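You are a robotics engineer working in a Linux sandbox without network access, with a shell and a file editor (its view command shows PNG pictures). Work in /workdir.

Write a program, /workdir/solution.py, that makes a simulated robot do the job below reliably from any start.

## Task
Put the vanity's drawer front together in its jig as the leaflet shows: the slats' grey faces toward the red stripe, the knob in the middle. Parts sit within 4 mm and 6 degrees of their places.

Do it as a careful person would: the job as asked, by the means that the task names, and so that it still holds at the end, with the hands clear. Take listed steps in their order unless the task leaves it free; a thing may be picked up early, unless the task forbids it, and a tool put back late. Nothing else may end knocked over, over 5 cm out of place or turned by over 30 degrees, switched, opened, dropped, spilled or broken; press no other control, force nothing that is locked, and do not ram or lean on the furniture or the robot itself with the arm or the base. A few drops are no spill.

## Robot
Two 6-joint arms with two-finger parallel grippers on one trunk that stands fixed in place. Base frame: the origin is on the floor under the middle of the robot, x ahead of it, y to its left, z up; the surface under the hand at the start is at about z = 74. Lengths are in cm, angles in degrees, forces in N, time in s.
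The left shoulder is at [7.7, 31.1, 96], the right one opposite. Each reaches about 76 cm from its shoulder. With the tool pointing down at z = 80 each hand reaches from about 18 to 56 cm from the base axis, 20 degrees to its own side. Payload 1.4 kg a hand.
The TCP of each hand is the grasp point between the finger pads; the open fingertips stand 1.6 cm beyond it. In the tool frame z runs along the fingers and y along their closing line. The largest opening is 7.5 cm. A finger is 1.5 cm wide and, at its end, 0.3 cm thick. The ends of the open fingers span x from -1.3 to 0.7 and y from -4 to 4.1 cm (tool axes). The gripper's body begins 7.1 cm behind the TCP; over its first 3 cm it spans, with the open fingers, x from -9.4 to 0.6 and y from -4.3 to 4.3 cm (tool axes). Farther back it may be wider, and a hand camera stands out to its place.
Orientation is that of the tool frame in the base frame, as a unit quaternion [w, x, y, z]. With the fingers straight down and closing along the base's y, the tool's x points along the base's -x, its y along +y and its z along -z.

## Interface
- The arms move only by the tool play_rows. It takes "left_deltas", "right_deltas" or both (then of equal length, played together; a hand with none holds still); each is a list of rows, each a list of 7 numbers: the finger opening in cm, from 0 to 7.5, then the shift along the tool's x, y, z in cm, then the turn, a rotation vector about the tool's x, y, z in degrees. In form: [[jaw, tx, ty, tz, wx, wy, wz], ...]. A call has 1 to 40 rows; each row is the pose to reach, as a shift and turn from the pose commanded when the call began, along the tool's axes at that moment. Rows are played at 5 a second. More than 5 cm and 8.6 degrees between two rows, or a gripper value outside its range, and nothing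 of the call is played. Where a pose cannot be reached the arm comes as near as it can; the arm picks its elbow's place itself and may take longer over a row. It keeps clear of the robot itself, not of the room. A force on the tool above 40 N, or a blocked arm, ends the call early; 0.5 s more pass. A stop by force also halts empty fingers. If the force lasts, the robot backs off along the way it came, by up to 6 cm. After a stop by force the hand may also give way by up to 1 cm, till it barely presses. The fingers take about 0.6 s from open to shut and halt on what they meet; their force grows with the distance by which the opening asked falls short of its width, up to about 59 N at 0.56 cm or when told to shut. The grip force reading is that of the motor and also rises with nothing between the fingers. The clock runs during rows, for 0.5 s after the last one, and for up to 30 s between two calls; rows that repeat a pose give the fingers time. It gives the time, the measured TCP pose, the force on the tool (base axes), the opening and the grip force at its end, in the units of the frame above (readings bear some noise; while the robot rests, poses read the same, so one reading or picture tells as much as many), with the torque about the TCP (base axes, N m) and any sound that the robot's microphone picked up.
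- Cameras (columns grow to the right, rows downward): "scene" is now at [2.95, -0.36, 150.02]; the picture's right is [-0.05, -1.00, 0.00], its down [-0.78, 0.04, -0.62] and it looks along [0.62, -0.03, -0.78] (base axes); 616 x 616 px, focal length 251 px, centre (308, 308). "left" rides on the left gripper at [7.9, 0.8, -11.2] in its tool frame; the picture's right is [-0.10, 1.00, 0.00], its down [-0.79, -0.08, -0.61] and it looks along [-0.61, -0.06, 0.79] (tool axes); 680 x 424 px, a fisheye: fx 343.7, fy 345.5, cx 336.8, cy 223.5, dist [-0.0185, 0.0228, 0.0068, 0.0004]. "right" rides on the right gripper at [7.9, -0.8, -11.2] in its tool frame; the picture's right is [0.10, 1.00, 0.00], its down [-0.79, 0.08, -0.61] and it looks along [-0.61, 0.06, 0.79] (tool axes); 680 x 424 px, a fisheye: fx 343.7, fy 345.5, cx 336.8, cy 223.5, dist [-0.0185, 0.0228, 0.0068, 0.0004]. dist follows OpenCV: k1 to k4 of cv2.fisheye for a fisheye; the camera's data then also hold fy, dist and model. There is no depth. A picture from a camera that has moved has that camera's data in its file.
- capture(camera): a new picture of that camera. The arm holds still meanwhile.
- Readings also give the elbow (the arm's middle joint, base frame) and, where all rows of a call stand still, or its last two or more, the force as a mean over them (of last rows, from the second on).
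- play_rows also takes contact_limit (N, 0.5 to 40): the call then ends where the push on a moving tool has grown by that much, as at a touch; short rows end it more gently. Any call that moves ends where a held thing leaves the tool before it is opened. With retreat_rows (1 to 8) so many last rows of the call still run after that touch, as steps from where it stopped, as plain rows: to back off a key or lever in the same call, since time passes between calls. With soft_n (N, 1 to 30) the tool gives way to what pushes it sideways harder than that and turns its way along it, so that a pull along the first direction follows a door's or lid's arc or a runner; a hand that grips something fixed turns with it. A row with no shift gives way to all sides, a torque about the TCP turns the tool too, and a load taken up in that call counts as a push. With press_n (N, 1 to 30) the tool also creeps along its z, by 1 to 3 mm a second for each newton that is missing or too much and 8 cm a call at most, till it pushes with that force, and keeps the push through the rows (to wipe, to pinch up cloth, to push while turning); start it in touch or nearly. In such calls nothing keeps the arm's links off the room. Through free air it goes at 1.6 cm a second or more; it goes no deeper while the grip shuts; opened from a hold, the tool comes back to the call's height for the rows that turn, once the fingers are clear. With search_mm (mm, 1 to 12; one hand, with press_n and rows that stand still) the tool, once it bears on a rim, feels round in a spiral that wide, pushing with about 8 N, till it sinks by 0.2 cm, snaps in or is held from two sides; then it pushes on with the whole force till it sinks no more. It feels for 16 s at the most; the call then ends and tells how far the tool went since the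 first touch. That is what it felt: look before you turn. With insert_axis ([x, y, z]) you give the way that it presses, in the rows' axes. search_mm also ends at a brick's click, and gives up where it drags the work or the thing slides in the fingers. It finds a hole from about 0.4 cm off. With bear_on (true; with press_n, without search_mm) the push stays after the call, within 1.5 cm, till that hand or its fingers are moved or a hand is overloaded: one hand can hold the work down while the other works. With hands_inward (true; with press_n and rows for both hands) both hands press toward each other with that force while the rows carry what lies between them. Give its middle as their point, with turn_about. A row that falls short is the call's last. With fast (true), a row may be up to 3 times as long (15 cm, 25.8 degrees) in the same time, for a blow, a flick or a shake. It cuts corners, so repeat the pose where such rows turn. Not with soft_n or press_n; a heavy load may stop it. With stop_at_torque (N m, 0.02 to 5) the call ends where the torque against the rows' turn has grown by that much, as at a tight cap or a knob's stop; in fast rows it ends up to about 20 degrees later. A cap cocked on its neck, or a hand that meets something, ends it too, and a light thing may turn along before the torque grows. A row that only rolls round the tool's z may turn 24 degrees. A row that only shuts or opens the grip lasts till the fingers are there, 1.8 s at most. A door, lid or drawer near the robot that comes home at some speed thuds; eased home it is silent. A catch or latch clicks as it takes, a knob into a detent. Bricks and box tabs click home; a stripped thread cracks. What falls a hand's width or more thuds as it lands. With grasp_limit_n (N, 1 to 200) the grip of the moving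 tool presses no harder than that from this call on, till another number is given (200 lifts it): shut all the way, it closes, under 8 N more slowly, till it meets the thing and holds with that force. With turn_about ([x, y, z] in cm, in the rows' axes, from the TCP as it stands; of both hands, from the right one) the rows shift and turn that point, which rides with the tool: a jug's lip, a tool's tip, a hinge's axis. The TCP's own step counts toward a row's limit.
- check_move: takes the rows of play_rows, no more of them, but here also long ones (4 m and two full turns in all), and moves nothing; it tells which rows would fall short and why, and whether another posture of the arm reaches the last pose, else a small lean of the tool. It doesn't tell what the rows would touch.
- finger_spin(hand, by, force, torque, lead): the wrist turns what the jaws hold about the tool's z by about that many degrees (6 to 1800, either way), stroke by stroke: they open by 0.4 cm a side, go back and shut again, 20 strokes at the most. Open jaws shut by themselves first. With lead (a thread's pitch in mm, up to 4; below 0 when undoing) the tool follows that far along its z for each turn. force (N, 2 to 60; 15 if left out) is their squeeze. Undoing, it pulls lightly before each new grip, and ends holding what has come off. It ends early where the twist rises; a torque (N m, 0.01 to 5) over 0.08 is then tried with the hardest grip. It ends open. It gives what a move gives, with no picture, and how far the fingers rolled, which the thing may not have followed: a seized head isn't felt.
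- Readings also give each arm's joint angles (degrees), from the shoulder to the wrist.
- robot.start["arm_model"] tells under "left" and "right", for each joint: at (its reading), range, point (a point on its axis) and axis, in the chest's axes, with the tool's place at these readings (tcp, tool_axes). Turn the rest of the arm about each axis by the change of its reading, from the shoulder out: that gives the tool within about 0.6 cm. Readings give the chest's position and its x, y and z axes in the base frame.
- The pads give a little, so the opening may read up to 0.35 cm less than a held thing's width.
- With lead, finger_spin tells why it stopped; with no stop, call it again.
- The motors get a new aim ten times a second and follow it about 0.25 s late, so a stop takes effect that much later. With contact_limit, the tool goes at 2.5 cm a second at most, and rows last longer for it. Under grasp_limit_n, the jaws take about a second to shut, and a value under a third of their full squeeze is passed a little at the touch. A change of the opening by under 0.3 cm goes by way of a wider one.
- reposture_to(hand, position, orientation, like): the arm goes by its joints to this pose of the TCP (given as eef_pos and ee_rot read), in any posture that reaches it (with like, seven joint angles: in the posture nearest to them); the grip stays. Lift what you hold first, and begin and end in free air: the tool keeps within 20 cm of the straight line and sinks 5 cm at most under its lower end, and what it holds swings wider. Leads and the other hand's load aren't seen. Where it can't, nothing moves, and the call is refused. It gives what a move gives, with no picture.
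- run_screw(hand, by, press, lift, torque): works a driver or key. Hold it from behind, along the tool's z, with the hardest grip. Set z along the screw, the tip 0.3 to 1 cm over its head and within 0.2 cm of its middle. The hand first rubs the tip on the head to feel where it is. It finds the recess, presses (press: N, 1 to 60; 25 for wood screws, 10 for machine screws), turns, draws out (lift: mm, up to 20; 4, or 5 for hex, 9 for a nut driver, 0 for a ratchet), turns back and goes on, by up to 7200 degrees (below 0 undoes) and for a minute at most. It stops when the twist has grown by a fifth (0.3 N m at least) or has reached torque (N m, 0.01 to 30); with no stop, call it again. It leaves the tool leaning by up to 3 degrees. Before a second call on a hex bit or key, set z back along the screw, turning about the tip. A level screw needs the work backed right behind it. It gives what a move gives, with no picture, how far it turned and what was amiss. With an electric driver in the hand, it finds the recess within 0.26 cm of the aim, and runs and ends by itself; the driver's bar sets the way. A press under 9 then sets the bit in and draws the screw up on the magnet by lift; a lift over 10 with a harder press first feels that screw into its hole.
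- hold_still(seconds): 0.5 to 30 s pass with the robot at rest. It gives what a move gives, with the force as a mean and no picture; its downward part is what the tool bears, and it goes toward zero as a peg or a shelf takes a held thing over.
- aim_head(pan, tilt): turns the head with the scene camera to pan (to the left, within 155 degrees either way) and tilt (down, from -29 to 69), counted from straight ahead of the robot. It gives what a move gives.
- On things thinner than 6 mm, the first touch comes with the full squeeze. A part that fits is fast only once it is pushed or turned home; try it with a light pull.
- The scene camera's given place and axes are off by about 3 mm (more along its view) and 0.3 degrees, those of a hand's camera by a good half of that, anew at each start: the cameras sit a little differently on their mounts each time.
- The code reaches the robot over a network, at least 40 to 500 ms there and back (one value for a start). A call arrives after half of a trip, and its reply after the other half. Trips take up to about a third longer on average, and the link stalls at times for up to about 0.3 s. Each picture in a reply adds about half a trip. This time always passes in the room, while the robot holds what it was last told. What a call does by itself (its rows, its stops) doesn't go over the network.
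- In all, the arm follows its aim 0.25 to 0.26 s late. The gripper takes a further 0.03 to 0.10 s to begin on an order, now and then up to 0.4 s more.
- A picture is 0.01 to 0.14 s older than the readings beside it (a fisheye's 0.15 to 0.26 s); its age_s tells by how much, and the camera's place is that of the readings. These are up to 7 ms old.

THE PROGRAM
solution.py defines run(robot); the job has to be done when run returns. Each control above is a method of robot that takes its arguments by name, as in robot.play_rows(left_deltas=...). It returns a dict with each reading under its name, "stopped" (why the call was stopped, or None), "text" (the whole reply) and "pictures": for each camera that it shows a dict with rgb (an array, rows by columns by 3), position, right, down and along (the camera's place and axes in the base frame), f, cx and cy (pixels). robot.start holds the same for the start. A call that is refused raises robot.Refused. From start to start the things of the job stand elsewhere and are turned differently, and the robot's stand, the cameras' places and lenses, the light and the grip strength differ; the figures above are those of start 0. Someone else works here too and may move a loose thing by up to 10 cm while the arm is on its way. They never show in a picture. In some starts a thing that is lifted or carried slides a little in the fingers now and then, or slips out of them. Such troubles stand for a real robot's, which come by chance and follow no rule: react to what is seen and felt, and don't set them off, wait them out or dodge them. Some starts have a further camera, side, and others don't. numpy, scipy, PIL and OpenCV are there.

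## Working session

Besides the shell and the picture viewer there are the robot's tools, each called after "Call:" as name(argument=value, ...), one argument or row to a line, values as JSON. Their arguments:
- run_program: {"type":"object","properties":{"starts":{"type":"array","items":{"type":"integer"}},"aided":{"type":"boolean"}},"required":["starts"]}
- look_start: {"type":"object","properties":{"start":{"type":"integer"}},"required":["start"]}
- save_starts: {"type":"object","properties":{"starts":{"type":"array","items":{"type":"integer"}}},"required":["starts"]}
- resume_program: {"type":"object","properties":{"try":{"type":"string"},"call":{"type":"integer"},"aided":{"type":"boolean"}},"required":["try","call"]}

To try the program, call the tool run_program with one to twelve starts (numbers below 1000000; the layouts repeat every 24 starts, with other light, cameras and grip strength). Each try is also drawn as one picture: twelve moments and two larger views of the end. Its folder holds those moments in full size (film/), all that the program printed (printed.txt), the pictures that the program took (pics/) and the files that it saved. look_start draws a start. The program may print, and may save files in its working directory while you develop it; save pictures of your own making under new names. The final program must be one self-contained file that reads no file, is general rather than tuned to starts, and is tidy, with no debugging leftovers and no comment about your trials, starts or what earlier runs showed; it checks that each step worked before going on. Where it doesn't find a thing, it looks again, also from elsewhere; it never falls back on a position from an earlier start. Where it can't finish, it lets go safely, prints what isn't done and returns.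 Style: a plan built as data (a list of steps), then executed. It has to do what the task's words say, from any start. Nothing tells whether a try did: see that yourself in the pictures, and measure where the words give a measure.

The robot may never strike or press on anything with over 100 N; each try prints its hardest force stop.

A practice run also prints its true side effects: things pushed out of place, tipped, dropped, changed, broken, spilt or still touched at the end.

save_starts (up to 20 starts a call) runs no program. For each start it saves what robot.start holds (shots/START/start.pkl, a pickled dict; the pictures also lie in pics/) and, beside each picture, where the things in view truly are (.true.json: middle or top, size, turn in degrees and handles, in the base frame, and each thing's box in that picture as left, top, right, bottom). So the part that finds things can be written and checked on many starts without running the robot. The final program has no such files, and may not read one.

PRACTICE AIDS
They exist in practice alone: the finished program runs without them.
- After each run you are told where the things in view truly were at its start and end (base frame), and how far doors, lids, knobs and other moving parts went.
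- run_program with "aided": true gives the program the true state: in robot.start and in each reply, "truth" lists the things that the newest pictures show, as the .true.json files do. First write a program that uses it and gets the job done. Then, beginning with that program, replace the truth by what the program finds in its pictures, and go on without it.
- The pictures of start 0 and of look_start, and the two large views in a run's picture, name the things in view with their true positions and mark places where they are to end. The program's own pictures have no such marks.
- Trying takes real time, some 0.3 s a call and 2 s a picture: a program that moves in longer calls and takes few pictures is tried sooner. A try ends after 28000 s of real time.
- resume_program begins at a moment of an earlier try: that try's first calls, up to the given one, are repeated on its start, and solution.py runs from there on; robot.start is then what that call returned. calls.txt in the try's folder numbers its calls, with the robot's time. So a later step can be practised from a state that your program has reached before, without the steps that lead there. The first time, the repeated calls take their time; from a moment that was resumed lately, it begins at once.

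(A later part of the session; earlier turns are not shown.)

```bash
cd /workdir; cat dev/p2_view.py
```

```text
# ---------------------------------------------------------------- pictures

TABLE_Z = 74.0
# log(R/G), log(B/G) of each material and their spread, with the table's green as the reference
TINTS = {TABLE: (-0.19, -0.13, 0.05), WOOD: (0.22, -0.42, 0.085), RED: (0.85, -0.25, 0.2), GREY: (0.04, -0.07, 0.05)}


class Thing:
    """A pose relative to a parent, with a shape if it can be seen."""

    def __init__(self, shape=None, local=np.eye(4), parent=None, name=""):
        self.shape, self.local, self.parent, self.name = shape, local.copy(), parent, name
        self.covariance = None

    @property
    def world(self):
        return self.local if self.parent is None else self.parent.world @ self.local

    def lineage(self):
        return [self] + (self.parent.lineage() if self.parent else [])

    def distance(self, point):
        """From a point of the base frame to the box round this thing."""
        local = apply(inv(self.world), point)
        return np.linalg.norm(local - np.clip(local, self.shape.low, self.shape.high))

    def attach(self, parent):
        self.local, self.parent = self.world if parent is None else inv(parent.world) @ self.world, parent


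def camera_pose(picture):
    out = pose(picture["position"])
    axes = np.array([picture["right"], picture["down"], picture["along"]], float).T
    out[:3, :3] = Rotation.from_matrix(axes).as_matrix()
    return out


class View:
    """A picture, its lens, and for each pixel how likely each material is."""

    def __init__(self, picture, camera=None, blinds=()):
        self.camera, self.blinds = camera or Thing(local=camera_pose(picture)), list(blinds)
        self.focal = np.array([picture["f"], picture.get("fy", picture["f"])])
        self.centre = np.array([picture["cx"], picture["cy"]]) - 0.5
        self.dist = picture.get("dist")
        self.rgb = np.asarray(picture["rgb"], np.float32)
        self.size = np.array(self.rgb.shape[1::-1])
        logs = np.log(cv2.GaussianBlur(self.rgb, (0, 0), 0.7) + 4)
        tint = logs[..., [0, 2]] - logs[..., [1]]
        green = (tint[..., 0] < -0.09) & (tint[..., 1] < -0.02) & (logs[..., 1] > 3.4)
        self.table_level = np.median(logs[green, 1]) if green.sum() > 2000 else 4.1
        if green.sum() > 2000:
            tint -= np.clip(np.median(tint[green], axis=0) - TINTS[TABLE][:2], -0.12, 0.12).astype(np.float32)
        self.level = logs[..., 1] - self.table_level
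        odds = np.zeros(self.rgb.shape[:2] + (METAL,), np.float32)
        for paint, (red, blue, spread) in TINTS.items():
            odds[..., paint] = (1 + ((tint - np.float32([red, blue])) ** 2).sum(2) / spread ** 2 / 4) ** -3
        odds /= odds.sum(2, keepdims=True) + 1e-4
        white = np.clip((self.level - 0.7) / 0.25, 0, 0.75)
        odds[..., BACKDROP] = np.maximum(odds[..., TABLE], odds[..., GREY] * white)
        odds[..., GREY] *= 1 - white
        odds[..., SHADED] = np.maximum(odds[..., GREY], np.clip((-0.4 - self.level) / 0.4, 0, 1))
        odds[..., GREY] *= np.clip((self.level + 0.35) / 0.3, 0.1, 1)
        odds[..., DARK] = np.clip((0.35 - self.level) / 0.4, 0.05, 1)
        self.odds = odds

    def bend(self, angle):
        return angle * (1 + sum(k * angle ** (2 * i + 2) for i, k in enumerate(self.dist)))

    def pixels(self, points):
        """Where points of the base frame show in the picture."""
        local = apply(inv(self.camera.world), points)
        if self.dist is None:
            return local[..., :2] / np.maximum(local[..., 2:], 0.1) * self.focal + self.centre
        off_axis = np.linalg.norm(local[..., :2], axis=-1, keepdims=True) + 1e-9
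        angle = np.minimum(np.arctan2(off_axis, local[..., 2:]), 1.5)
        return local[..., :2] / off_axis * self.bend(angle) * self.focal + self.centre

    def rays(self, pixels):
        flat = (np.asarray(pixels, float) - self.centre) / self.focal
        local = np.c_[flat, np.ones(len(flat))]
        if self.dist is not None:
            radius = np.linalg.norm(flat, axis=1) + 1e-9
            angle = np.interp(radius, self.bend(np.linspace(0, 1.5, 300)), np.linspace(0, 1.5, 300))
            local = np.c_[flat * (np.sin(angle) / radius)[:, None], np.cos(angle)]
        return unit(local) @ self.camera.world[:3, :3].T

    def inside(self, pixels, margin=3):
        return ((pixels > margin) & (pixels < self.size - 1 - margin)).all(-1)

    def cast(self, pixels, things):
        """What the model puts at these pixels: distance, material, normal and index of the thing."""
        origin, rays = self.camera.world[:3, 3], self.rays(pixels)
        reach = np.where(rays[:, 2] < -0.01, (TABLE_Z - origin[2]) / np.minimum(rays[:, 2], -0.01), 1e4) + 1.0
        paint, normal, owner = np.full(len(rays), BACKDROP), np.tile([0, 0, 1.0], (len(rays), 1)), np.full(len(rays), -1)
        for index, thing in enumerate(list(things) + self.blinds):
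            at = thing.world
            run, face = thing.shape.cast(apply(inv(at), origin), rays @ at[:3, :3])
            hit = run < reach
            reach[hit], paint[hit], owner[hit] = run[hit], thing.shape.paints[face[hit]], index
            normal[hit] = thing.shape.planes[face[hit], :3] @ at[:3, :3].T
        return reach, paint, normal, owner


def sample(image, pixels):
    flat = pixels.reshape(len(pixels), -1, 2).astype(np.float32)
    layers = [cv2.remap(np.ascontiguousarray(image[..., i:i + 4]), flat, None, cv2.INTER_LINEAR,
                        borderMode=cv2.BORDER_REPLICATE).reshape(*pixels.shape[:-1], -1)
              for i in range(0, image.shape[2], 4)]
    return np.concatenate(layers, axis=-1)


# ---------------------------------------------------------------- fitting shapes to pictures


class Edges:
    """The edge segments that a view should show, and the steps in colour found near each."""

    PEAKS = 4

    def __init__(self, view, things, fitted, radius):
        self.view, origin = view, view.camera.world[:3, 3]
        ends, owner, source = [], [], []
        for index, thing in enumerate(things):
            if thing in fitted:
                shape = thing.shape
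                facing = np.einsum("nkd,nd->nk", shape.normals, apply(inv(thing.world), origin) - shape.ends[:, 0]) > 0
                sharp = np.einsum("nd,nd->n", shape.normals[:, 0], shape.normals[:, 1]) < 0.5
                shown = np.flatnonzero((facing.sum(1) == 1) | (facing.all(1) & sharp))
                ends.append(apply(thing.world, shape.ends[shown]))
                owner += [index] * len(shown)
                source += list(shown)
        ends, owner, source = np.vstack(ends), np.array(owner, int), np.array(source, int)
        tips, points = view.pixels(ends), ends.mean(1)
        middle, span = view.pixels(points), tips[:, 1] - tips[:, 0]
        normal = unit(span[:, ::-1] * (1, -1))
        keep = view.inside(middle, 5) & (np.linalg.norm(span, axis=1) > 1.2)
        points, owner, source, middle, span, normal = (a[keep] for a in (points, owner, source, middle, span, normal))

        offsets = (-4, -1, 1, 4)
        reach, paint, facet, _ = (a.reshape(len(offsets), len(points), *a.shape[1:]) for a in view.cast(
            np.vstack([middle + k * normal for k in offsets]), things))
        own = np.linalg.norm(points - origin, axis=1)
        slack = 0.25 + 4 * own / view.focal[0]
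        keep = (reach[1:3].max(0) > own - 0.5 * slack) & (np.abs(reach[1:3] - own).min(0) < 1.5 * slack)
        keep &= (reach[1:3].min(0) > own - 3 * slack) & (paint.max(0) < METAL)
        same = (paint[1] == paint[2]) | np.isin(paint[1:3], (GREY, SHADED)).all(0)
        apart = np.abs(reach[1] - reach[2]) > 2 * slack
        keep &= ~same | apart | ((facet[1] * facet[2]).sum(1) < 0.75)
        self.points, self.owner, self.source = points[keep], owner[keep], source[keep]
        self.middle, self.normal, self.paint = middle[keep], normal[keep], paint[1:3, keep]
        self.trust = np.where(same[keep], 0.15, np.where((self.paint == DARK).any(0), 0.4, 1.0))
        self.trust *= np.minimum(1, np.linalg.norm(span[keep], axis=1) / 8)
        self.shift, self.strength = np.zeros((2, len(self.points), self.PEAKS))
        if len(self.points):
            self._search(span[keep], radius)

    def _search(self, span, radius):
        steps = np.arange(-radius - 3, radius + 3.1, 0.5)
        grid = (self.middle[:, None, None] + steps[None, :, None, None] * self.normal[:, None, None]
                + np.linspace(-0.4, 0.4, 6)[None, None, :, None] * span[:, None, None])
        colour, odds = sample(self.view.rgb, grid).mean(2), sample(self.view.odds, grid).mean(2)
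        rows = np.arange(len(grid))
        change = colour[:, 8:-4] - colour[:, 4:-8]
        light = change.mean(2)
        step = np.sqrt(light ** 2 + 3 * ((change - light[..., None]) ** 2).sum(2)) / (colour[:, 6:-6].mean(2) + 30)
        match = 1.0
        for side, (near, far) in enumerate(((slice(2, -10), slice(-12)), (slice(10, -2), slice(12, None)))):
            paint, other = self.paint[side], self.paint[1 - side]
            there = np.maximum(odds[rows, near, paint], odds[rows, far, paint])
            backdrop = 0.35 - 0.15 * odds[rows, far, other]
            match = match * np.maximum(0.04 + there, np.where(paint == BACKDROP, 1, 0)[:, None] * backdrop)
        left, here, right = step[:, :-2], step[:, 1:-1], step[:, 2:]
        score = np.where((here >= left) & (here > right), (match * step ** 2 / (step ** 2 + 0.09 ** 2))[:, 1:-1], 0)
        exact = steps[7:-7] + 0.25 * (left - right) / np.minimum(left - 2 * here + right, -1e-9)
        best = np.argsort(-score, axis=1)[:, :self.PEAKS]
        self.strength = np.take_along_axis(score, best, 1)
        self.shift = np.where(self.strength > 0, np.take_along_axis(exact, best, 1), 0)

    def slopes(self, things, free):
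        """Pixels that each segment moves across itself for each component of each free twist."""
        nudge = 0.02 * np.eye(3)
        across = np.stack([((self.view.pixels(self.points + d) - self.middle) * self.normal).sum(1) for d in nudge], 1)
        across /= 0.02
        out = []
        for thing in free:
            carried = np.array([thing in other.lineage() for other in things], float)[self.owner]
            sign = carried - (thing in self.view.camera.lineage())
            local = across @ thing.world[:3, :3] * sign[:, None]
            out += [local, np.radians(np.cross(apply(inv(thing.world), self.points), local))]
        return np.hstack(out)

    def support(self, index):
        """The share of a thing's edges that the picture bears out, and how much edge there is to judge by."""
        mine = self.owner == index
        found = ((np.abs(self.shift) < 1.6) & (self.strength > 0.1)).any(1)
        return (self.trust * found)[mine].sum() / max(self.trust[mine].sum(), 1e-6), self.trust[mine].sum()


def evidence(views, things, thing):
    """How strongly the views speak for this thing being just where it is: edges on its outline, none on its faces."""
    total = 0.0
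    for view in views:
        edges = Edges(view, things, [thing], 3)
        total += edges.trust @ np.log(0.25 + (edges.strength * np.exp(-0.5 * (edges.shift / 0.9) ** 2)).sum(1) / 0.2)
        pixels, paint = face_pixels(view, things, thing, 3)
        steps = [sample(view.level[..., None], (pixels + d)[None]) - sample(view.level[..., None], (pixels - d)[None])
                 for d in 1.5 * np.eye(2)] if len(pixels) else np.zeros((2, 1, 0, 1))
        total -= 0.06 * np.sum((np.hypot(*steps)[0, :, 0] > 0.1) & (paint == GREY))
    return total


def face_pixels(view, things, thing, step):
    """A grid of pixels that should show the thing, away from its edges, and their materials."""
    corners = np.clip(view.pixels(apply(thing.world, thing.shape.points)), 0, view.size - 1)
    columns, rows = (np.arange(low, high + 1, step) for low, high in zip(corners.min(0), corners.max(0)))
    pixels = box(columns, rows, [0])[:, :2]
    _, paint, normal, owner = view.cast(pixels, things)
    face = np.where(owner == things.index(thing), normal @ (1, 3, 7) + 20 * paint, -99).reshape(len(columns), -1)
    inner = (cv2.morphologyEx(face, cv2.MORPH_GRADIENT, np.ones((3, 3))) < 1e-6) & (face > -99)
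    keep = inner.ravel() & (paint < METAL) & view.inside(pixels, 0)
    return pixels[keep], paint[keep]


def covered(view, things, thing):
    """The share of the pixels that should show this thing that do have its colour."""
    pixels, paint = face_pixels(view, things, thing, 4)
    column, row = pixels.round().astype(int).T
    return np.sum(view.odds[row, column, np.where(paint == GREY, SHADED, paint)] > 0.3) / (len(pixels) + 1)


def fit(views, things, free, fitted=None, radii=(8, 4, 3), priors=None):
    """Moves the free things till their edges lie on those of the views; returns how well each thing is borne out.

    Each free thing comes with the spread of its twist: six numbers, or a root of the covariance."""
    fitted = things if fitted is None else fitted
    priors = {thing: (priors or {}).get(thing, thing.local.copy()) for thing in free}
    spread = block_diag(*[s if np.ndim(s) == 2 else np.diag(np.maximum(s, 1e-4)) for s in free.values()])
    dice = np.random.default_rng(0)
    for radius in radii:
        edges = [Edges(view, things, fitted, radius) for view in views]
        slopes = np.vstack([e.slopes(things, free) for e in edges]) @ spread
        shift, strength, trust = (np.concatenate([getattr(e, key) for e in edges]) for key in ("shift", "strength", "trust"))
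        drift = np.linalg.solve(spread, np.concatenate([twist(inv(priors[thing]) @ thing.local) for thing in free]))

        def weigh(moves, blur):
            return strength * np.exp(-0.5 * ((shift - (moves @ slopes.T)[..., None]) / blur) ** 2)

        def merit(moves, blur):
            return (trust * np.log(0.05 + weigh(moves, blur).sum(-1))).sum(-1) - 0.5 * ((moves + drift) ** 2).sum(-1)

        def settle(move, blurs):
            for blur in blurs:
                share = weigh(move, blur)
                share /= 0.05 + share.sum(1, keepdims=True)
                weight = trust / blur ** 2
                normal = slopes.T @ (slopes * (weight * share.sum(1))[:, None]) + np.eye(len(spread))
                move = np.linalg.solve(normal, slopes.T @ (weight * (share * shift).sum(1)) - drift)
            return move

        moves = [settle(np.zeros(len(spread)), np.geomspace(radius / 2, 0.8, 8))]
        if radius > 4:
            moves.append(settle(np.zeros(len(spread)), (1.5, 1.2, 1, 0.8, 0.8)))
            narrow = np.linalg.cholesky(np.linalg.inv(
                slopes.T @ slopes / max(len(slopes), 1) * len(spread) / (0.6 * radius) ** 2 + np.eye(len(spread))))
            trials = dice.standard_normal((300, len(spread))) @ narrow.T
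            moves += [settle(move, (2.5, 2, 1.6, 1.2, 1, 0.8)) for move in trials[np.argsort(-merit(trials, 2.5))[:10]]]
        move = moves[int(np.argmax(merit(np.array(moves), 0.9)))]
        for thing, step in zip(free, (spread @ move).reshape(-1, 6)):
            thing.local = thing.local @ untwist(step)
    found = weigh(move, 0.9).sum(1)
    known = slopes.T @ (slopes * (0.15 * trust * found / (found + 0.05))[:, None]) + np.eye(len(spread))
    for thing, rows in zip(free, spread.reshape(len(free), 6, -1)):
        thing.covariance = rows @ np.linalg.solve(known, rows.T)
    edges = [Edges(view, things, fitted, 3) for view in views]
    support = {}
    for index, thing in enumerate(things):
        share, amount = np.array([e.support(index) for e in edges]).T
        support[thing] = float(share @ amount / (amount.sum() + 1.0))
    return support


def fit_held(views, things, part, play, slide):
    """Fits a held part: it sits nearly as before, unless the views clearly say that it has slid."""
    before, guesses = part.local, []

    def guess(start, spread, radii, head_start):
        part.local = before @ untwist(start)
        support = fit(views, things, {part: spread}, [part], radii, {part: before})[part]
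        guesses.append((evidence(views, things, part) + head_start, part.local, support))

    guess(np.zeros(6), play, (9, 4, 3), 4)
    for share in (0,) if guesses[0][2] > 0.85 else (0, -0.6, 0.6, -1.3, 1.3):
        guess(share * np.multiply(slide, (0, 0, 1, 0, 0, 0)), slide, (24, 10, 4), 0)
    _, part.local, support = max(guesses, key=lambda each: each[0])
    return support
```

```bash
cd /workdir; cat dev/p3_find.py dev/p4_arm.py
```

```text
# ---------------------------------------------------------------- finding things


def marks(*rows):
    """Points that show a material, or with a weight below 0 don't: each row is (material, weight, xs, ys, zs)."""
    groups = [(box(xs, ys, zs), paint, weight) for paint, weight, xs, ys, zs in rows]
    return (np.vstack([g[0] for g in groups]), np.concatenate([[g[1]] * len(g[0]) for g in groups]),
            np.concatenate([[g[2] / len(g[0])] * len(g[0]) for g in groups]) / sum(abs(g[2]) for g in groups))


ALONG = np.linspace(-1, 1, 9)
MARKS = {
    "jig": marks((RED, 3, [-3.35], 10 * ALONG, [1.45]), (GREY, 1, [-1], 11 * ALONG, [4.8]),
                 (WOOD, 1, [-2], 10 * ALONG, [3.2]), (TABLE, 1, [-6], 11 * ALONG, [0])),
    "strip": marks((WOOD, 3, [-2.9], 11.7 * ALONG, [1.2]), (WOOD, 3, [-1.3], 11.7 * ALONG, [2.6]),
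                   (TABLE, 2, [-5], 11 * ALONG, [0]), (TABLE, 1, [-2.5], [-14.2, 14.2], [0.6])),
    "top rail": marks((GREY, 3, [0.2], 11 * ALONG, [2.25]), (GREY, 3, [-1], 11 * ALONG, [0]),
                      (TABLE, 2, [-2.4], 11 * ALONG, [-2.25]), (TABLE, 2, [2.4], 11 * ALONG, [2.25]),
                      (TABLE, 1, [0], [-14, 14], [1])),
    "slat": marks((GREY, 3, [-0.4], [-1.2, 0, 1.2], [1.6, 3, 4.3]), (GREY, 1, [-0.4], [-1.25, 1.25], [-2, -0.5]),
                  (GREY, -2, [0], [-2.6, 2.6], [-2, 0, 2, 4])),
    "stile": marks((GREY, 3, [-1], [-1.5, 0, 1.5], [-1.8, 0.5, 2.4]), (WOOD, 2, [-0.4], [-1, 0, 1], [3.7, 4.4]),
                   (GREY, -2, [0], [-3.1, 3.1], [-2, 0, 2])),
}
REST_HEIGHT = {"jig": 0, "strip": 0, "top rail": RAIL_HEIGHT / 2}
ON_TABLE = np.array([1, 1, 0, 0, 0, 4.0])


def likeness(view, template, places):
    """How well each of these poses (n x 4 x 4) puts the marks on their materials, from 0 to 1."""
    points, paints, weights = template
    pixels = view.pixels(np.einsum("nij,kj->nki", places[:, :3, :3], points) + places[:, None, :3, 3])
    column, row = np.moveaxis(np.clip(pixels.round().astype(int), 0, view.size - 1), -1, 0)
    odds = view.odds[row, column, paints]
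    odds = np.where(view.inside(pixels, 0), np.where(weights < 0, 1 - odds, odds), 0.3)
    return np.exp(np.log(0.1 + 0.9 * odds) @ np.abs(weights))


def spread_over(centre, xs, ys, headings):
    turns = np.array([pose(turn=(0, 0, h)) for h in headings])
    places = np.repeat(turns[None], len(xs) * len(ys), 0)
    places[..., :3, 3] = box(xs, ys, [0])[:, None]
    return centre @ places.reshape(-1, 4, 4)


def search_table(view, kind, count=1, avoid=()):
    """The best places for this kind of thing anywhere on the table, with their likeness."""
    template = MARKS[kind]
    cells = box(np.arange(18, 74, 0.7), np.arange(-62, 62, 1.5), [TABLE_Z + REST_HEIGHT[kind]])
    key = (template[0][4:5], template[1][4:5], np.ones(1))
    places = np.array([pose(turn=(0, 0, h)) for h in range(-85, 90, 5)])
    seeds = np.repeat(np.eye(4)[None], len(cells), 0)
    seeds[:, :3, 3] = cells
    places = np.concatenate([seeds[likeness(view, key, seeds @ turn) > 0.3] @ turn for turn in places])
    score, found, taken = likeness(view, template, places), [], list(avoid)
    for _ in range(count):
        for other in taken:
            score[(np.abs(apply(inv(other), places[:, :3, 3])[:, :2]) < (5, 16)).all(1)] = 0
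        if not score.any():
            break
        near = spread_over(places[score.argmax()], 0.7 * ALONG, 1.6 * ALONG, 4 * ALONG)
        fine = likeness(view, template, near)
        found.append((near[fine.argmax()], fine.max()))
        taken.append(found[-1][0])
    return found


def search_near(view, thing):
    """Moves a thing on the table to where it best fits the view, if that is clearly better; returns its likeness."""
    template, place = MARKS[thing.name], thing.world
    before = likeness(view, template, place[None])[0]
    for xs, ys, headings in ((np.arange(-12, 12.1, 0.6), np.arange(-12, 12.1, 1.5), np.arange(-24, 25, 4)),
                             (0.6 * ALONG, 1.6 * ALONG, 3 * ALONG)):
        places = spread_over(place, xs, ys, headings)
        score = likeness(view, template, places)
        place = places[score.argmax()]
    if score.max() > before + 0.03:
        thing.local = place
    return max(before, score.max())


def search_strip(view, strip):
    """The parts that seem to stand in a strip."""
    places = spread_over(pose((0, 0, STRIP_FLOOR + HEIGHT / 2)), [0], np.arange(-11.6, 11.7, 0.1), [0])
    kinds, parts = ("slat", "stile"), []
    score = np.array([likeness(view, MARKS[kind], strip.world @ places) for kind in kinds])
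    score = cv2.blur(score, (5, 1))
    while score.max() > 0.5:
        kind, index = np.unravel_index(score.argmax(), score.shape)
        part = Thing(SHAPES[kinds[kind]], places[index], strip, kinds[kind])
        if part.name == "slat" and roughness(view, part) > 0.12:
            part.name, part.shape = "knob slat", SHAPES["knob slat"]
        parts.append(part)
        score[:, max(index - 30, 0):index + 31] = 0
    return parts


def roughness(view, slat):
    """How uneven the brightness is round the middle of a slat's face; a shiny knob makes it very uneven."""
    points = box([-0.4], np.linspace(-0.9, 0.9, 12), np.linspace(-1.6, 1.2, 16))
    level = sample(view.level[..., None], view.pixels(apply(slat.world, points))[None])[0, :, 0]
    return np.std(level - points @ np.linalg.lstsq(points, level, rcond=None)[0])


# ---------------------------------------------------------------- arms

FULLY_OPEN = 7.5


class Trouble(Exception):
    """A step did not go as it should; the text says what was seen or felt."""


class Chain:
    """The six joints of an arm."""

    USED = [0, 1, 3, 4, 5, 6]
    MARGINS = np.array([6, 6, 24, 6, 6, 6])

    def __init__(self, model, chest):
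        self.zero, (self.low, self.high) = np.array(model["at"])[self.USED], np.array(model["range"])[self.USED].T
        self.points = apply(chest, np.array(model["point"])[self.USED])
        self.axes = unit(np.array(model["axis"])[self.USED] @ chest[:3, :3].T)
        self.home = chest @ pose(model["tcp"], rotvec(np.transpose(model["tool_axes"])))

    def adjusted(self, offsets, mount, tool):
        """This chain with offsets in its joints' readings, and with its mount and its tool moved by these twists."""
        other, shoulder = copy.copy(self), pose(self.points[0])
        moved = shoulder @ untwist(mount) @ inv(shoulder)
        other.zero, other.home = self.zero - offsets, moved @ self.home @ untwist(tool)
        other.points, other.axes = apply(moved, self.points), self.axes @ moved[:3, :3].T
        return other

    def forward(self, joints):
        """The tool's pose, and its twist in base axes for one degree of each joint."""
        carried, points, axes = np.eye(4), np.empty((6, 3)), np.empty((6, 3))
        for index, (point, axis, angle) in enumerate(zip(self.points, self.axes, joints - self.zero)):
            points[index], axes[index] = apply(carried, point), carried[:3, :3] @ axis
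            turn = pose(turn=axis * angle)
            turn[:3, 3] = point - turn[:3, :3] @ point
            carried = carried @ turn
        tool = carried @ self.home
        return tool, np.c_[np.radians(np.cross(axes, tool[:3, 3] - points)), axes].T

    def solve(self, goal, joints, margin):
        """Joint angles near the given ones that put the tool at the goal, or None; they keep this share of the margins."""
        scale = np.array([1, 1, 1, 0.35, 0.35, 0.35])
        low, high = self.low + margin * self.MARGINS, self.high - margin * self.MARGINS.min()
        for _ in range(40):
            tool, slopes = self.forward(joints)
            error = np.r_[goal[:3, 3] - tool[:3, 3], rotvec(goal[:3, :3] @ tool[:3, :3].T)] * scale
            if np.linalg.norm(error) < 0.003:
                return joints
            slopes = slopes * scale[:, None]
            step = np.linalg.solve(slopes.T @ slopes + 2e-4 * np.eye(6), slopes.T @ error)
            joints = np.clip(joints + step * min(1, 20 / np.abs(step).max()), low, high)
        return None


class Arm:
    """Moves a hand to true poses. A Kalman filter learns from pictures how the arm differs from its model."""

    # Spreads of the errors: the joints' offsets, then twists of the mount, of the tool, of a remainder
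    # that changes with the posture, and of the camera on the hand.
    ERRORS = np.array([[0.6, 0.8, 0.8, 2.2, 1.5, 1.0], [0.9, 0.5, 0.4, 0.25, 0.7, 0.25], [0.2, 0.2, 0.3, 0.25, 0.4, 0.4],
                       [0.07, 0.07, 0.07, 0.16, 0.16, 0.16], [0.14, 0.14, 0.14, 0.15, 0.15, 0.15]])
    REMAINDER = slice(18, 24)
    FADING = np.array([1, -0.88, 0.76, -0.64, 0.52, -0.41, 0.31, -0.22, 0.14, -0.07, 0, 0])
    SHAKE = np.array([0.36, 0.68, -0.65, 0.68, 0.58, 0.5])

    def __init__(self, robot, side):
        self.robot, self.side, self.reply = robot, side, robot.start
        chest = pose(robot.start["chest position"], rotvec(np.transpose(robot.start["chest axes"])))
        self.model = self.chain = Chain(robot.start["arm_model"][side], chest)
        self.command, self.opening, self.sag = self.read_pose(), FULLY_OPEN, np.zeros(6)
        self.errors, self.covariance = np.zeros(self.ERRORS.size), np.diag(self.ERRORS.ravel() ** 2)
        self.lens = inv(self.command) @ camera_pose(robot.start["pictures"][side])
        self.tool, self.held, self.calibrated = Thing(local=self.command), None, False
        self.camera = Thing(local=self.lens, parent=self.tool)
        self.update(robot.start)
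        self.aim = self.joints

    # ------------------------------------------------------------ knowing where the hand is

    def read(self, name):
        return self.reply[f"{self.side}_{name}"]

    def read_pose(self):
        return pose(self.read("eef_pos"), Rotation.from_quat(np.roll(self.read("ee_rot"), -1)).as_rotvec(degrees=True))

    def update(self, reply):
        self.reply = reply
        rough = np.array(self.read("joint angles"))[Chain.USED]
        exact = self.model.solve(self.read_pose(), rough, -2)
        self.joints = rough if exact is None else exact
        travel = np.linalg.norm(twist(inv(self.tool.local) @ self.chain.forward(self.joints)[0]) * (1, 1, 1, 0.3, 0.3, 0.3))
        kept = np.ones(self.ERRORS.size)
        kept[self.REMAINDER] = np.exp(-0.15 - travel / 15)
        self.covariance = self.covariance * np.outer(kept, kept) + np.diag((1 - kept ** 2) * self.ERRORS.ravel() ** 2)
        self.believe(self.errors * kept)

    def with_errors(self, errors):
        """The chain, and the camera's pose on the hand, if the errors are these."""
        offsets, mount, tool, remainder, camera = errors.reshape(-1, 6)
        return self.model.adjusted(offsets, mount, tool + remainder), self.lens @ untwist(camera)

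    def believe(self, errors):
        self.errors = errors
        self.chain, self.camera.local = self.with_errors(errors)
        self.tool.local = self.chain.forward(self.joints)[0]

    def slopes(self, measure):
        """How a measure, taken of the tool's pose and the camera's on it, changes with each of the errors."""
        trials = [self.with_errors(self.errors + nudge) for nudge in 0.01 * np.eye(len(self.errors) + 1, len(self.errors))]
        values = np.array([measure(chain.forward(self.joints)[0], camera) for chain, camera in trials])
        return (values[:-1] - values[-1]).T / 0.01

    def sight_slopes(self):
        here = self.chain.forward(self.joints)[0]
        return self.slopes(lambda tool, camera: twist(inv(here) @ tool @ camera @ inv(self.camera.local)))

    def doubt(self):
        """A root of the covariance of the tool's twist, as the camera would find it."""
        slopes = self.sight_slopes()
        return np.linalg.cholesky(slopes @ self.covariance @ slopes.T)

    def learn(self):
        """Takes the tool's pose, as a fit to a picture has left it, into the errors."""
        slopes = self.sight_slopes()
        prior = slopes @ self.covariance @ slopes.T
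        gain = self.covariance @ slopes.T @ np.linalg.inv(prior)
        self.covariance = self.covariance - gain @ (prior - self.tool.covariance) @ gain.T
        self.believe(self.errors + gain @ twist(inv(self.chain.forward(self.joints)[0]) @ self.tool.local))

    def centre_camera(self, point):
        """This point of the held part lies midway between the fingers, which tells how the camera sits on the hand."""
        seen = apply(self.held.local, point)
        slopes = self.slopes(lambda _, camera: apply(camera, seen)[1])
        gain = self.covariance @ slopes / (slopes @ self.covariance @ slopes + 0.08 ** 2)
        self.covariance = self.covariance - np.outer(gain, slopes @ self.covariance)
        self.believe(self.errors - gain * np.clip(apply(self.camera.local, seen)[1], -0.4, 0.4))

    def blinds(self):
        half = max(self.read("width"), 0) / 2
        fingers = [Thing(shape, pose((0, side * half, 0)), self.tool) for side, shape in FINGERS.items()]
        return fingers + [Thing(PALM, parent=self.tool)]

    def view(self):
        return View(self.robot.capture(camera=self.side)["pictures"][self.side], self.camera, self.blinds())

    # ------------------------------------------------------------ moving

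    def aimed(self):
        return self.chain.forward(self.aim)[0]

    def play(self, path, **options):
        """Plays rows of joint angles, cut finer where the steps are long; raises Trouble if a call is stopped."""
        rows = []
        for before, after in zip([self.aim] + path, path):
            step = twist(inv(self.model.forward(before)[0]) @ self.model.forward(after)[0])
            count = int(max(np.linalg.norm(step[:3]) / 4.3, np.linalg.norm(step[3:]) / 7.3)) + 1
            rows += list(np.linspace(before, after, count + 1)[1:])
        for first in range(0, len(rows), 40):
            part = rows[first:first + 40]
            poses = [self.model.forward(joints + self.sag)[0] for joints in part]
            deltas = [[float(self.opening), *map(float, twist(inv(self.command) @ p))] for p in poses]
            try:
                self.update(self.robot.play_rows(**{f"{self.side}_deltas": deltas}, **options))
            except self.robot.Refused as refusal:
                raise Trouble(f"a move of the {self.side} arm was refused: {refusal}") from None
            self.command, self.aim = poses[-1], part[-1]
            if self.reply["stopped"] or "short by" in self.reply["text"]:
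                self.command, self.aim = self.read_pose(), self.joints - self.sag
                raise Trouble(f"the {self.side} arm was stopped: {self.reply['stopped'] or 'it fell short'}")

    def route(self, goals, speed):
        """Joint rows along straight lines through the goals, or by the joints where a line is out of reach."""
        path, joints = [], self.aim
        for goal in goals:
            start, end = self.chain.forward(joints)[0], self.chain.solve(goal, joints, 0.5)
            if end is None:
                raise Trouble(f"the {self.side} arm does not reach {goal[:3, 3].round()}")
            way = twist(inv(start) @ goal)
            count = int(max(np.linalg.norm(way[:3]) / speed, np.linalg.norm(way[3:]) / (1.6 * speed))) + 1
            shares = np.arange(1, count + 1) / count
            line = [joints]
            for share in 0.6 * shares + 0.2 * (1 - np.cos(np.pi * shares)):
                line.append(self.chain.solve(start @ untwist(way * share), line[-1], 0.4))
                if line[-1] is None:
                    line = list(np.linspace(joints, end, 2 * count + 1))
                    break
            path, joints = path + line[1:], line[-1]
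        return path

    def reaches(self, *goals):
        return all(self.chain.solve(goal, self.aim, 1) is not None for goal in goals)

    def within_reach(self, goal, back):
        """The goal, drawn back in this direction as far as the arm needs it."""
        for length in range(0, 16):
            if self.reaches(shifted(goal, np.multiply(back, length))):
                break
        return shifted(goal, np.multiply(back, length))

    def go(self, *goals, speed=3.2, settle=False):
        """A move through free air. To settle, a fading shake frees the joints of their friction."""
        path = self.route(goals, speed)
        self.play(path + list(path[-1] + np.outer(self.FADING if settle else [0], self.SHAKE)))
        if settle:
            lag = np.clip(self.aim - self.joints, -1.5, 1.5)
            self.sag += lag * (0.3 if np.abs(lag).max() < 0.7 else 0.8)

    def ease(self, *goals, speed=0.3, sway=(0, 0, 0), wag=0, linger=0):
        """A slow move that may touch things. The joints tremble to stay free; the hand may sway, and wag about z."""
        path = self.route(goals, speed)
        path += [path[-1]] * linger
        swings = np.linalg.solve(self.chain.forward(path[-1])[1], np.transpose([[*sway, 0, 0, 0], [0] * 5 + [wag]]))
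        self.play([joints + 1.1 * (-1) ** (len(path) - row) * self.SHAKE + swings @ np.sin(row * np.pi / np.array([3, 4.5]))
                   for row, joints in enumerate(path)] + list(path[-1] + np.outer([0.85, -0.6, 0.4, -0.2, 0], self.SHAKE)))

    def grip(self, opening, **options):
        self.opening = opening
        self.play([self.aim] * 3, **options)

    def hand_for(self, place):
        """The hand's pose that brings the held part to this place."""
        return place @ inv(self.camera.local @ self.held.local)
```

```bash
cd /workdir; cat dev/p5_job.py
```

```text
# ---------------------------------------------------------------- the job

# How a part is held: the grasp point on it, the hand's heading and its choice of pitches, the width
# between the fingers, and how far off the part may sit in them, held firm or after a slide (spreads
# of a twist in the part's axes).
Grip = namedtuple("Grip", "point heading pitches width play slide")
EDGE_PITCHES = (27, 30, 33, 36, 39, 24, 42, 45, 48, 52, 21)
GRIPS = {
    "stile": Grip((0, 0, 2.2), 0, EDGE_PITCHES, 3.8, (0.15, 0.15, 0.15, 0.5, 1.2, 0.5), (0.6, 0.15, 1, 0.6, 6, 0.5)),
    "slat": Grip((0, 0, 4.1), 0, EDGE_PITCHES, 3.2, (0.15, 0.15, 0.15, 0.5, 1.5, 0.6), (0.6, 0.15, 1, 0.6, 6, 0.6)),
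    "knob slat": Grip((-2.45, 0, 0), 0, (52, 49, 55, 46), 3.0, (0.12, 0.15, 0.12, 1, 1, 0.2), (0.4, 0.2, 0.8, 1.5, 7, 0.3)),
    "top rail": Grip((0, 0, 1.0), 90, (24, 18, 30), 2.0, (0.1, 0.3, 0.15, 1, 0.5, 0.4), (0.1, 0.8, 1, 7, 0.5, 0.4)),
}
CAMERA_BODY = (8.6, 0, -12.1)
SIDES = {"left": 1, "right": -1}
UP = np.array([0, 0, 1.0])
SEAT = GROOVE_FLOOR + HEIGHT / 2
DEPTH = RAIL_TOP - GROOVE_FLOOR
CAP = GROOVE_FLOOR + HEIGHT - DEPTH + RAIL_HEIGHT / 2
CARRY_Z = TABLE_Z + GROOVE_FLOOR + HEIGHT + 1.5
IN_SLOT = np.array([0.03, 0.4, 0.03, 0.5, 1.5, 0.5])
IN_GROOVE = np.array([0.04, 0.25, 0.15, 1.5, 1.5, 0.4])
SEEN = 0.55
TRIES = 4


class Job:
    def __init__(self, robot):
        self.robot = robot
        self.arms = {side: Arm(robot, side) for side in SIDES}
        self.jig, self.watcher, self.origin = None, None, None
        self.strips, self.loose, self.placed = {}, [], {}

    def things(self):
        held = [arm.held for arm in self.arms.values() if arm.held]
        return [self.jig, *self.strips.values(), *self.loose, *self.placed.values(), *held]

    def other(self, arm):
        return next(each for each in self.arms.values() if each is not arm)

    # ------------------------------------------------------------ looking

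    def rest(self, arm):
        goal = tool_pose((29, 42 * SIDES[arm.side], 99), 0, 20)
        if arm.tool.world[1, 3] * SIDES[arm.side] < 39 or arm.tool.world[0, 3] > 34 or arm.tool.world[2, 3] < 94:
            self.rise(arm, goal)

    def rise(self, arm, goal, **options):
        """Goes to a goal over everything that stands on the table."""
        hang = 2.0
        if arm.held:
            hang = arm.tool.world[2, 3] - apply(arm.held.world, arm.held.shape.points)[:, 2].min()
        over = [arm.within_reach(shifted(p, UP * (CARRY_Z + hang - p[2, 3])), (-1, 0, 0))
                for p in (arm.aimed(), goal) if p[2, 3] < CARRY_Z + hang - 0.5]
        arm.go(*over, goal, **options)

    def survey(self):
        """Finds the jig, the strips and the top rail with the head's camera."""
        for arm in self.arms.values():
            self.rest(arm)
        for head in (None, (0, 55), (20, 55), (-20, 55)):
            if head:
                self.robot.aim_head(pan=head[0], tilt=head[1])
            view = View(self.robot.capture(camera="scene")["pictures"]["scene"])

            def find(kind, count, avoid):
                found = [Thing(SHAPES[kind], place, name=kind)
                         for place, score in search_table(view, kind, count, avoid) if score > 0.7]
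                return [thing for thing in found if fit([view], [thing], {thing: ON_TABLE}, radii=(5, 3))[thing] > 0.5]

            self.jig = self.jig or next(iter(find("jig", 1, [])), None)
            if self.jig:
                strips = sorted(find("strip", 2, [self.jig.world]), key=lambda strip: -strip.world[1, 3])
                rails = find("top rail", 1, [self.jig.world])
                if len(strips) == 2 and rails:
                    self.strips, self.loose = dict(zip(SIDES, strips)), rails
                    return
        raise Trouble("the jig, the two strips and the top rail were not all found")

    def look(self, arms, anchor, free=None, fitted=(), views=None, wide=False):
        """Fits the hands' poses and the free things to their pictures; the fit counts if the anchor is borne out."""
        views = views or self.views(arms)
        free = {**{arm.tool: arm.doubt() for arm in arms}, **(free or {})}
        before = {thing: thing.local for thing in free}
        fitted = [self.jig, anchor, *fitted] + [thing for thing in free if thing.shape]
        wide = wide or max(np.linalg.norm(free[arm.tool][:3]) for arm in arms) > 0.5
        support = fit(views, self.things(), free, fitted, (24, 10, 4) if wide else (9, 4, 3))
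        if support[anchor] > SEEN:
            for arm in arms:
                arm.learn()
        else:
            for thing, local in before.items():
                thing.local = local
        return support

    def views(self, arms):
        views = [arm.view() for arm in arms]
        for view in views:
            view.blinds = [blind for arm in arms for blind in arm.blinds()]
        return views

    def calibrate(self, arm):
        """Looks at the jig from three sides tell how far the hand truly is from where its joints read."""
        side, good = SIDES[arm.side], 0
        for x, y, z, heading, pitch in ((-7.5, 5, 22, 0, 22), (-6, -5, 17, -10, 34), (-7, 14, 17, -35, 46),
                                        (-9, 0, 24, 0, 25), (-9, 8, 20, -15, 35)):
            vantage = self.jig.world @ tool_pose((x, y * side, z), heading * side, pitch)
            self.rise(arm, arm.within_reach(vantage, (-1, 0, 0)), settle=True)
            view, before = arm.view(), arm.tool.local
            if not good:
                eye, steps = arm.camera.world, np.arange(-9, 9.1, 1.0)
                turns = np.array([eye @ pose(turn=turn) @ inv(eye) for turn in box(steps, steps, steps[::2])])
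                arm.tool.local = inv(turns[likeness(view, MARKS["jig"], turns @ self.jig.world).argmax()]) @ before
            good += self.look([arm], self.jig, fitted=self.placed.values(), views=[view], wide=True)[self.jig] > SEEN
            arm.believe(arm.errors)
            if good == 3:
                arm.calibrated = True
                return
        raise Trouble(f"the {arm.side} hand's camera did not find the jig")

    def inspect(self, arm, thing, vantage):
        """Looks at a thing on the table from the front, following it if it has been moved; returns the view."""
        for y in (0, -1.5, 1.5):
            start = thing.world @ pose(turn=(0, 0, 180 * (thing.world[0, 0] < 0)))
            self.rise(arm, arm.within_reach(start @ shifted(vantage, (0, y, 0)), -start[:3, 0]))
            view = arm.view()
            if search_near(view, thing) > 0.55 and self.look([arm], thing, {thing: ON_TABLE}, views=[view])[thing] > SEEN:
                if np.linalg.norm((thing.world - start)[:2, 3]) < 4:
                    return view
        raise Trouble(f"the {thing.name} was not found where it had been")

    def inspect_strip(self, arm):
        """Lists the parts in the strip on this arm's side."""
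        strip = self.strips[arm.side]
        self.loose = [part for part in self.loose if part.parent is not strip]
        view = self.inspect(arm, strip, tool_pose((-7, 0, 17), 0, 33))
        parts = search_strip(view, strip)
        self.loose += parts
        support = self.look([arm], strip, {strip: ON_TABLE, **dict.fromkeys(parts, IN_SLOT)}, views=[view])
        self.loose = [part for part in self.loose if part not in parts or support[part] > 0.5]
        return [part for part in parts if part in self.loose]

    # ------------------------------------------------------------ picking

    def choose_grip(self, arm, part, goal):
        """The hand's pose in the part's axes that reaches both the part and the goal, with the camera in the clear."""
        grip, options = GRIPS[part.name], []
        for pitch in grip.pitches:
            hold = tool_pose(grip.point, grip.heading, pitch)
            if arm.reaches(part.world @ hold, shifted(part.world @ hold, 4 * UP), goal @ hold,
                           shifted(goal @ hold, (0.7, -1.2 * SIDES[arm.side], 0.7))):
                camera = apply(part.world @ hold, CAMERA_BODY)
                room = min(thing.distance(camera) for thing in self.things() if thing is not part)
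                options.append((min(room, 3.8), hold))
        return max(options, key=lambda option: option[0])[1] if options else None

    def pick(self, arm, kind, goal):
        parts = [part for part in self.inspect_strip(arm) if part.name == kind]
        if not parts:
            raise Trouble(f"no {kind} stands in the {arm.side} strip")
        part = min(parts, key=lambda part: np.linalg.norm((part.world - goal)[:2, 3]))
        hold = self.choose_grip(arm, part, goal)
        if hold is None:
            raise Trouble(f"the {arm.side} arm cannot reach the {kind}")
        arm.opening = GRIPS[kind].width + 2.2
        arm.go(part.world @ pose((-3.5, 0, 8.5 - hold[2, 3])) @ hold, settle=True)
        self.take(arm, part, hold, {part.parent: ON_TABLE * 0.3, part: IN_SLOT * (1, 0.3, 1, 1, 1, 1)})

    def pick_rail(self, arm, kind, goal):
        rail = next(part for part in self.loose if part.name == kind)
        self.inspect(arm, rail, tool_pose((-5, 0, 13), 0, 15))
        if self.choose_grip(arm, rail, goal) is None:
            rail.local = rail.local @ pose(turn=(0, 0, 180))
        hold = self.choose_grip(arm, rail, goal)
        if hold is None:
            raise Trouble(f"the {arm.side} arm cannot reach the {kind}")
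        arm.opening = 5.0
        self.rise(arm, arm.within_reach(rail.world @ pose((0, -2, 7)) @ hold, -UP), settle=True)
        self.take(arm, rail, hold, {rail: ON_TABLE * 0.2})

    def take(self, arm, part, hold, free):
        """From over a part: looks, goes down, looks again, closes the fingers and lifts."""
        def confirm():
            if self.look([arm], part, free, [*self.strips.values(), *self.loose])[part] < SEEN:
                raise Trouble(f"the {part.name} is no longer where it was seen")

        confirm()
        arm.go(shifted(part.world @ hold, 3.8 * UP), part.world @ hold, speed=1.5, settle=True)
        confirm()
        if np.linalg.norm((part.world @ hold - arm.tool.world)[:3, 3]) > 0.25:
            arm.go(part.world @ hold, speed=1.0, settle=True)
        arm.grip(0)
        grip = GRIPS[part.name]
        if abs(arm.read("width") - grip.width + 0.1) > 0.4:
            raise Trouble(f"the fingers closed to {arm.read('width')} cm, not on the {part.name}")
        self.origin = part.world
        part.attach(arm.tool)
        part.local[1, 3] -= apply(part.local, grip.point)[1]
        part.attach(arm.camera)
        arm.held = part
        self.loose.remove(part)
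        arm.ease(shifted(arm.tool.world, 3 * UP), speed=0.6)

    # ------------------------------------------------------------ placing

    def hand_for(self, arm, place):
        """The hand's pose that brings the held part to this place in the jig's axes."""
        return arm.hand_for(self.jig.world @ place)

    def in_jig(self, part):
        return inv(self.jig.world) @ part.world

    def watch_held(self, arm, scale=1.0):
        """Measures the held part against the jig, with the other hand's camera too if that is watching."""
        part, arms = arm.held, [arm] + [self.watcher] * (self.watcher is not None)
        views, grip, before, guesses = self.views(arms), GRIPS[part.name], part.local, []
        if self.look(arms, self.jig, fitted=self.placed.values(), views=views)[self.jig] < SEEN:
            raise Trouble("the jig could not be made out")
        for spread, radii, head_start in ((np.multiply(grip.play, scale), (9, 4, 3), 4), (grip.slide, (24, 10, 4), 0)):
            part.local = before
            support = fit(views, self.things(), {part: spread}, [part], radii)[part]
            guesses.append((evidence(views, self.things(), part) + head_start, part.local, support))
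        _, part.local, support = max(guesses, key=lambda guess: guess[0])
        if support < 0.45:
            part.local = before
            raise Trouble(f"the held {part.name} could not be measured against the jig")

    def line_up(self, arm, place, hemmed_in):
        for _ in range(4):
            if hemmed_in:
                arm.ease(self.hand_for(arm, place), speed=0.5)
            else:
                arm.go(self.hand_for(arm, place), speed=1.5, settle=True)
            self.watch_held(arm, 0.6)
            error = twist(inv(place) @ self.in_jig(arm.held))
            if np.abs(error / (0.25, 0.2, 0.4, 1.2, 1.2, 1.2)).max() < (1.5 if hemmed_in else 1):
                return
        raise Trouble(f"the {arm.held.name} could not be lined up")

    def enter(self, arm, place, depth, across, hemmed_in=False):
        """Brings the held part over its place and feels it in past the rim, which it meets this far above the place."""
        def at(height, aside=0):
            return self.hand_for(arm, shifted(place, (depth + height) * UP + np.multiply(aside, across)))

        sway = 0.12 * self.jig.world[:3, :3] @ across
        for asides in ((0,), (0, -0.25, 0.25), (0, -0.45, 0.45)):
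            self.line_up(arm, shifted(place, (depth + 0.7) * UP), hemmed_in)
            for aside in asides:
                arm.ease(at(0.4, aside), at(-1.1, aside), speed=0.2, sway=sway)
                for push in (1.4, 2.0, None):
                    sunk = place[2, 3] + depth - self.in_jig(arm.held)[2, 3]
                    if sunk > 0.65:
                        return
                    if push and (push < 2 or sunk > 0.2):
                        arm.ease(at(-push, aside), sway=1.6 * sway, wag=2.5, linger=12)
                arm.ease(at(0.7, aside), speed=0.5)
        raise Trouble(f"the {arm.held.name} did not go in")

    def seat(self, arm, home, push=0.5):
        """Presses the held part home; returns how far above that it is felt to stand."""
        arm.ease(self.hand_for(arm, shifted(home, -push * UP)), linger=2)
        if self.in_jig(arm.held)[2, 3] - home[2, 3] > 0.4:
            arm.ease(self.hand_for(arm, shifted(home, -(push + 0.5) * UP)), sway=(0.15, 0.1, 0), wag=2, linger=12)
        return self.in_jig(arm.held)[2, 3] - home[2, 3]

    def approach(self, arm, step, place):
        self.rise(arm, arm.within_reach(self.jig.world @ tool_pose((-7.5, step.y, 22), 0, 22), (-1, 0, 0)))
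        self.watch_held(arm)
        arm.centre_camera(GRIPS[step.part].point)
        arm.go(self.hand_for(arm, shifted(place, (-2.5, 0, 2))))

    def put_stile(self, arm, step):
        self.approach(arm, step, above(step))
        self.enter(arm, home_of(step), DEPTH, (1, 0.4, 0))
        self.seat(arm, home_of(step))
        self.release(arm, step, 1.5)
        arm.ease(arm.tool.world @ pose((0, 0, -3.5)), speed=0.8)

    def put_slat(self, arm, step):
        """The slat leans, so that a finger has room while its foot is slid up to its neighbour; let go, it stands up."""
        home, outward = home_of(step), np.sign(step.y)
        beside = shifted(home, (0, -0.5 * outward, 0))
        self.approach(arm, step, shifted(above(step), (0, -0.5 * outward, 0)))
        self.enter(arm, beside, DEPTH, (1, 0, 0))
        lift = (0.2 + max(self.seat(arm, beside), -0.2)) * UP
        arm.ease(*[self.hand_for(arm, shifted(home, lift + (0, y * outward, 0))) for y in (-0.3, 0.45)])
        arm.ease(self.hand_for(arm, shifted(home, (0, 0.15 * outward, -0.3))), linger=2)
        self.release(arm, step, 0.5)
        arm.ease(shifted(arm.tool.world, 3.2 * (self.jig.world @ home)[:3, 2]), speed=0.6)

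    def post_watcher(self, arm, vantage):
        self.watcher = self.other(arm)
        self.rise(self.watcher, self.jig.world @ vantage, settle=True)
        self.watch_held(arm)

    def put_knob_slat(self, arm, step):
        home = home_of(step)
        self.rise(arm, self.hand_for(arm, shifted(above(step), (-2.5, 0, 0.5))), settle=True)
        self.post_watcher(arm, tool_pose((-11, -16, 25), 55, 40))
        self.enter(arm, home, HEIGHT, (0, 1, 0))
        self.enter(arm, home, DEPTH, (1, 0, 0), hemmed_in=True)
        self.seat(arm, home)
        self.release(arm, step, 1.5)
        arm.ease(arm.tool.world @ pose((0, 0, -3.5)), speed=0.8)

    def put_rail(self, arm, step):
        home, here = home_of(step), arm.tool.world
        goal = self.hand_for(arm, shifted(above(step), (-1, -2, 1.5)))
        if abs(twist(inv(arm.held.world) @ self.jig.world)[5]) > 90:
            lifted = shifted(here, (goal[2, 3] - here[2, 3]) * UP)
            arm.go(lifted, tool_pose(lifted[:3, 3], 0, 20))
        self.rise(arm, goal)
        self.post_watcher(arm, tool_pose((-12, 6, 20), -10, 36))
        self.enter(arm, home, DEPTH, (1.3, 0.4, 0))
        self.seat(arm, home, 0.8)
        self.release(arm, step, 2.0)
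        arm.ease(shifted(arm.tool.world, 4 * UP), speed=0.8)

    def release(self, arm, step, gap):
        part, arm.held = arm.held, None
        part.parent, part.local = self.jig, place_of(step)
        self.placed[step] = part
        arm.grip(GRIPS[part.name].width + gap)

    # ------------------------------------------------------------ checking and mending

    def measure(self, arm, step):
        """Looks at the jig from the front: all its parts must be there. Returns the offset of this step's part."""
        part = self.placed[step]
        self.watcher, arm.opening = None, FULLY_OPEN
        self.rest(self.other(arm))
        for x, z, pitch in ((-9, 22, 28), (-12, 19, 38), (-6, 24, 16)):
            self.rise(arm, arm.within_reach(self.jig.world @ tool_pose((x, step.y / 2, z), 0, pitch), (-1, 0, 0)))
            part.local, view = place_of(step), arm.view()
            hemmed_in = step.part == "knob slat"
            free = {part: IN_GROOVE * (1, 0.1, 1, 0.1, 1, 1) if hemmed_in else IN_GROOVE}
            support = self.look([arm], self.jig, free, self.placed.values(), [view])
            missing = [each for each in self.placed.values() if covered(view, self.things(), each) < 0.8]
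            if not missing and support[self.jig] > SEEN and (hemmed_in or support[part] > SEEN):
                return twist(inv(place_of(step)) @ part.local)
        raise Trouble(f"the {(missing or [part])[-1].name} is not seen in its place")

    def nudge(self, arm, step):
        """Pushes a slat up to its outer neighbour with the tips of the closed fingers."""
        outward, edge = np.sign(step.y), self.placed[step].local[1, 3]
        hand = pose(turn=(12 * outward, 0, 0)) @ tool_pose((0, 0, 0), 0, 54)
        start, end = (self.jig.world @ shifted(hand, (-0.8, y, SEAT - 0.7))
                      for y in (edge - 2.4 * outward, step.y - 1.65 * outward))
        arm.opening = 0
        self.rise(arm, shifted(start, (-3.5, 0, 2)), settle=True)
        arm.go(start, speed=1.2, settle=True)
        arm.ease(end, linger=3)
        arm.ease(start, shifted(start, (-3.5, 0, 2)), speed=0.6)

    def check(self, step):
        """Makes sure that all that is in the jig sits where it belongs."""
        arm = self.arms[step.hand if step.part != "top rail" else "left"]
        offset = self.measure(arm, step)
        for _ in range(2):
            if step.part == "slat" and -offset[1] * np.sign(step.y) > 0.13:
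                self.nudge(arm, step)
                offset = self.measure(arm, step)
        if np.linalg.norm(offset[:3]) > 0.38 or np.linalg.norm(offset[3:]) > 5:
            raise Trouble(f"the {step.part} sits {np.linalg.norm(offset[:3]):.1f} cm off its place")
        self.placed[step].local = place_of(step)

    def back_off(self, arm):
        """After a trouble: the hand lets go of what it should not hold, and rises."""
        self.watcher = None
        if arm.held and arm.read("width") < GRIPS[arm.held.name].width - 1:
            arm.held = None
        if not arm.held:
            arm.grip(min(max(arm.opening, arm.read("width") + 1.5), FULLY_OPEN))
        lift = max(CARRY_Z + (HEIGHT if arm.held else 2) - arm.tool.world[2, 3], 0)
        arm.ease(arm.within_reach(shifted(arm.tool.world, lift * UP), -UP), speed=0.8)

    def put_back(self, arm):
        """Sets the held part down where it was taken from."""
        self.rise(arm, arm.hand_for(shifted(self.origin, 3 * UP)), settle=True)
        arm.ease(arm.hand_for(shifted(self.origin, -0.5 * UP)), sway=0.25 * self.origin[:3, 0], linger=6)
        width, arm.held = GRIPS[arm.held.name].width, None
        arm.grip(width + 1.5)
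        self.back_off(arm)

    def do(self, step):
        arm = self.arms[step.hand]
        for tries_left in reversed(range(TRIES)):
            try:
                self.rest(self.other(arm))
                if not arm.calibrated:
                    self.calibrate(arm)
                if step not in self.placed:
                    if not arm.held:
                        step.pick(self, arm, step.part, self.jig.world @ above(step))
                    step.put(self, arm, step)
                return self.check(step)
            except Trouble as trouble:
                self.back_off(arm)
                if not tries_left:
                    raise
                print(f"Trying again: {trouble}")
                if not arm.held and step not in self.placed:
                    self.survey()

    def clear_hands(self):
        for arm in sorted(self.arms.values(), key=lambda arm: arm.held is not None):
            try:
                if arm.held:
                    self.put_back(arm)
                self.rest(arm)
            except Trouble as trouble:
                print(f"The {arm.side} hand did not get clear: {trouble}")


def place_of(step):
    return pose((0, step.y, CAP if step.part == "top rail" else SEAT))


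def home_of(step):
    """Where the part is let go: at its place, a plain slat leaning on its inner foot toward the middle."""
    if step.part != "slat":
        return place_of(step)
    foot = pose((0, -np.sign(step.y) * SLAT_WIDTH / 2, -HEIGHT / 2))
    return place_of(step) @ foot @ pose(turn=(7 * np.sign(step.y), 0, 0)) @ inv(foot)


def above(step):
    return shifted(home_of(step), (1.2 + (HEIGHT if step.part == "knob slat" else DEPTH)) * UP)


Step = namedtuple("Step", "part hand y pick put")
PLAN = [
    Step("stile", "left", 10.01, Job.pick, Job.put_stile),
    Step("stile", "right", -10.01, Job.pick, Job.put_stile),
    Step("slat", "right", -6.5, Job.pick, Job.put_slat),
    Step("slat", "left", 6.5, Job.pick, Job.put_slat),
    Step("slat", "left", 3.27, Job.pick, Job.put_slat),
    Step("slat", "right", -3.27, Job.pick, Job.put_slat),
    Step("knob slat", "left", 0.0, Job.pick, Job.put_knob_slat),
    Step("top rail", "right", 0.0, Job.pick_rail, Job.put_rail),
]


def run(robot):
    job, left = Job(robot), list(PLAN)
    try:
        job.survey()
        while left:
            job.do(left[0])
            left.pop(0)
    except Trouble as trouble:
        print(f"Stopped: {trouble}. Not done:", ", ".join(step.part for step in left))
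    job.clear_hands()
```

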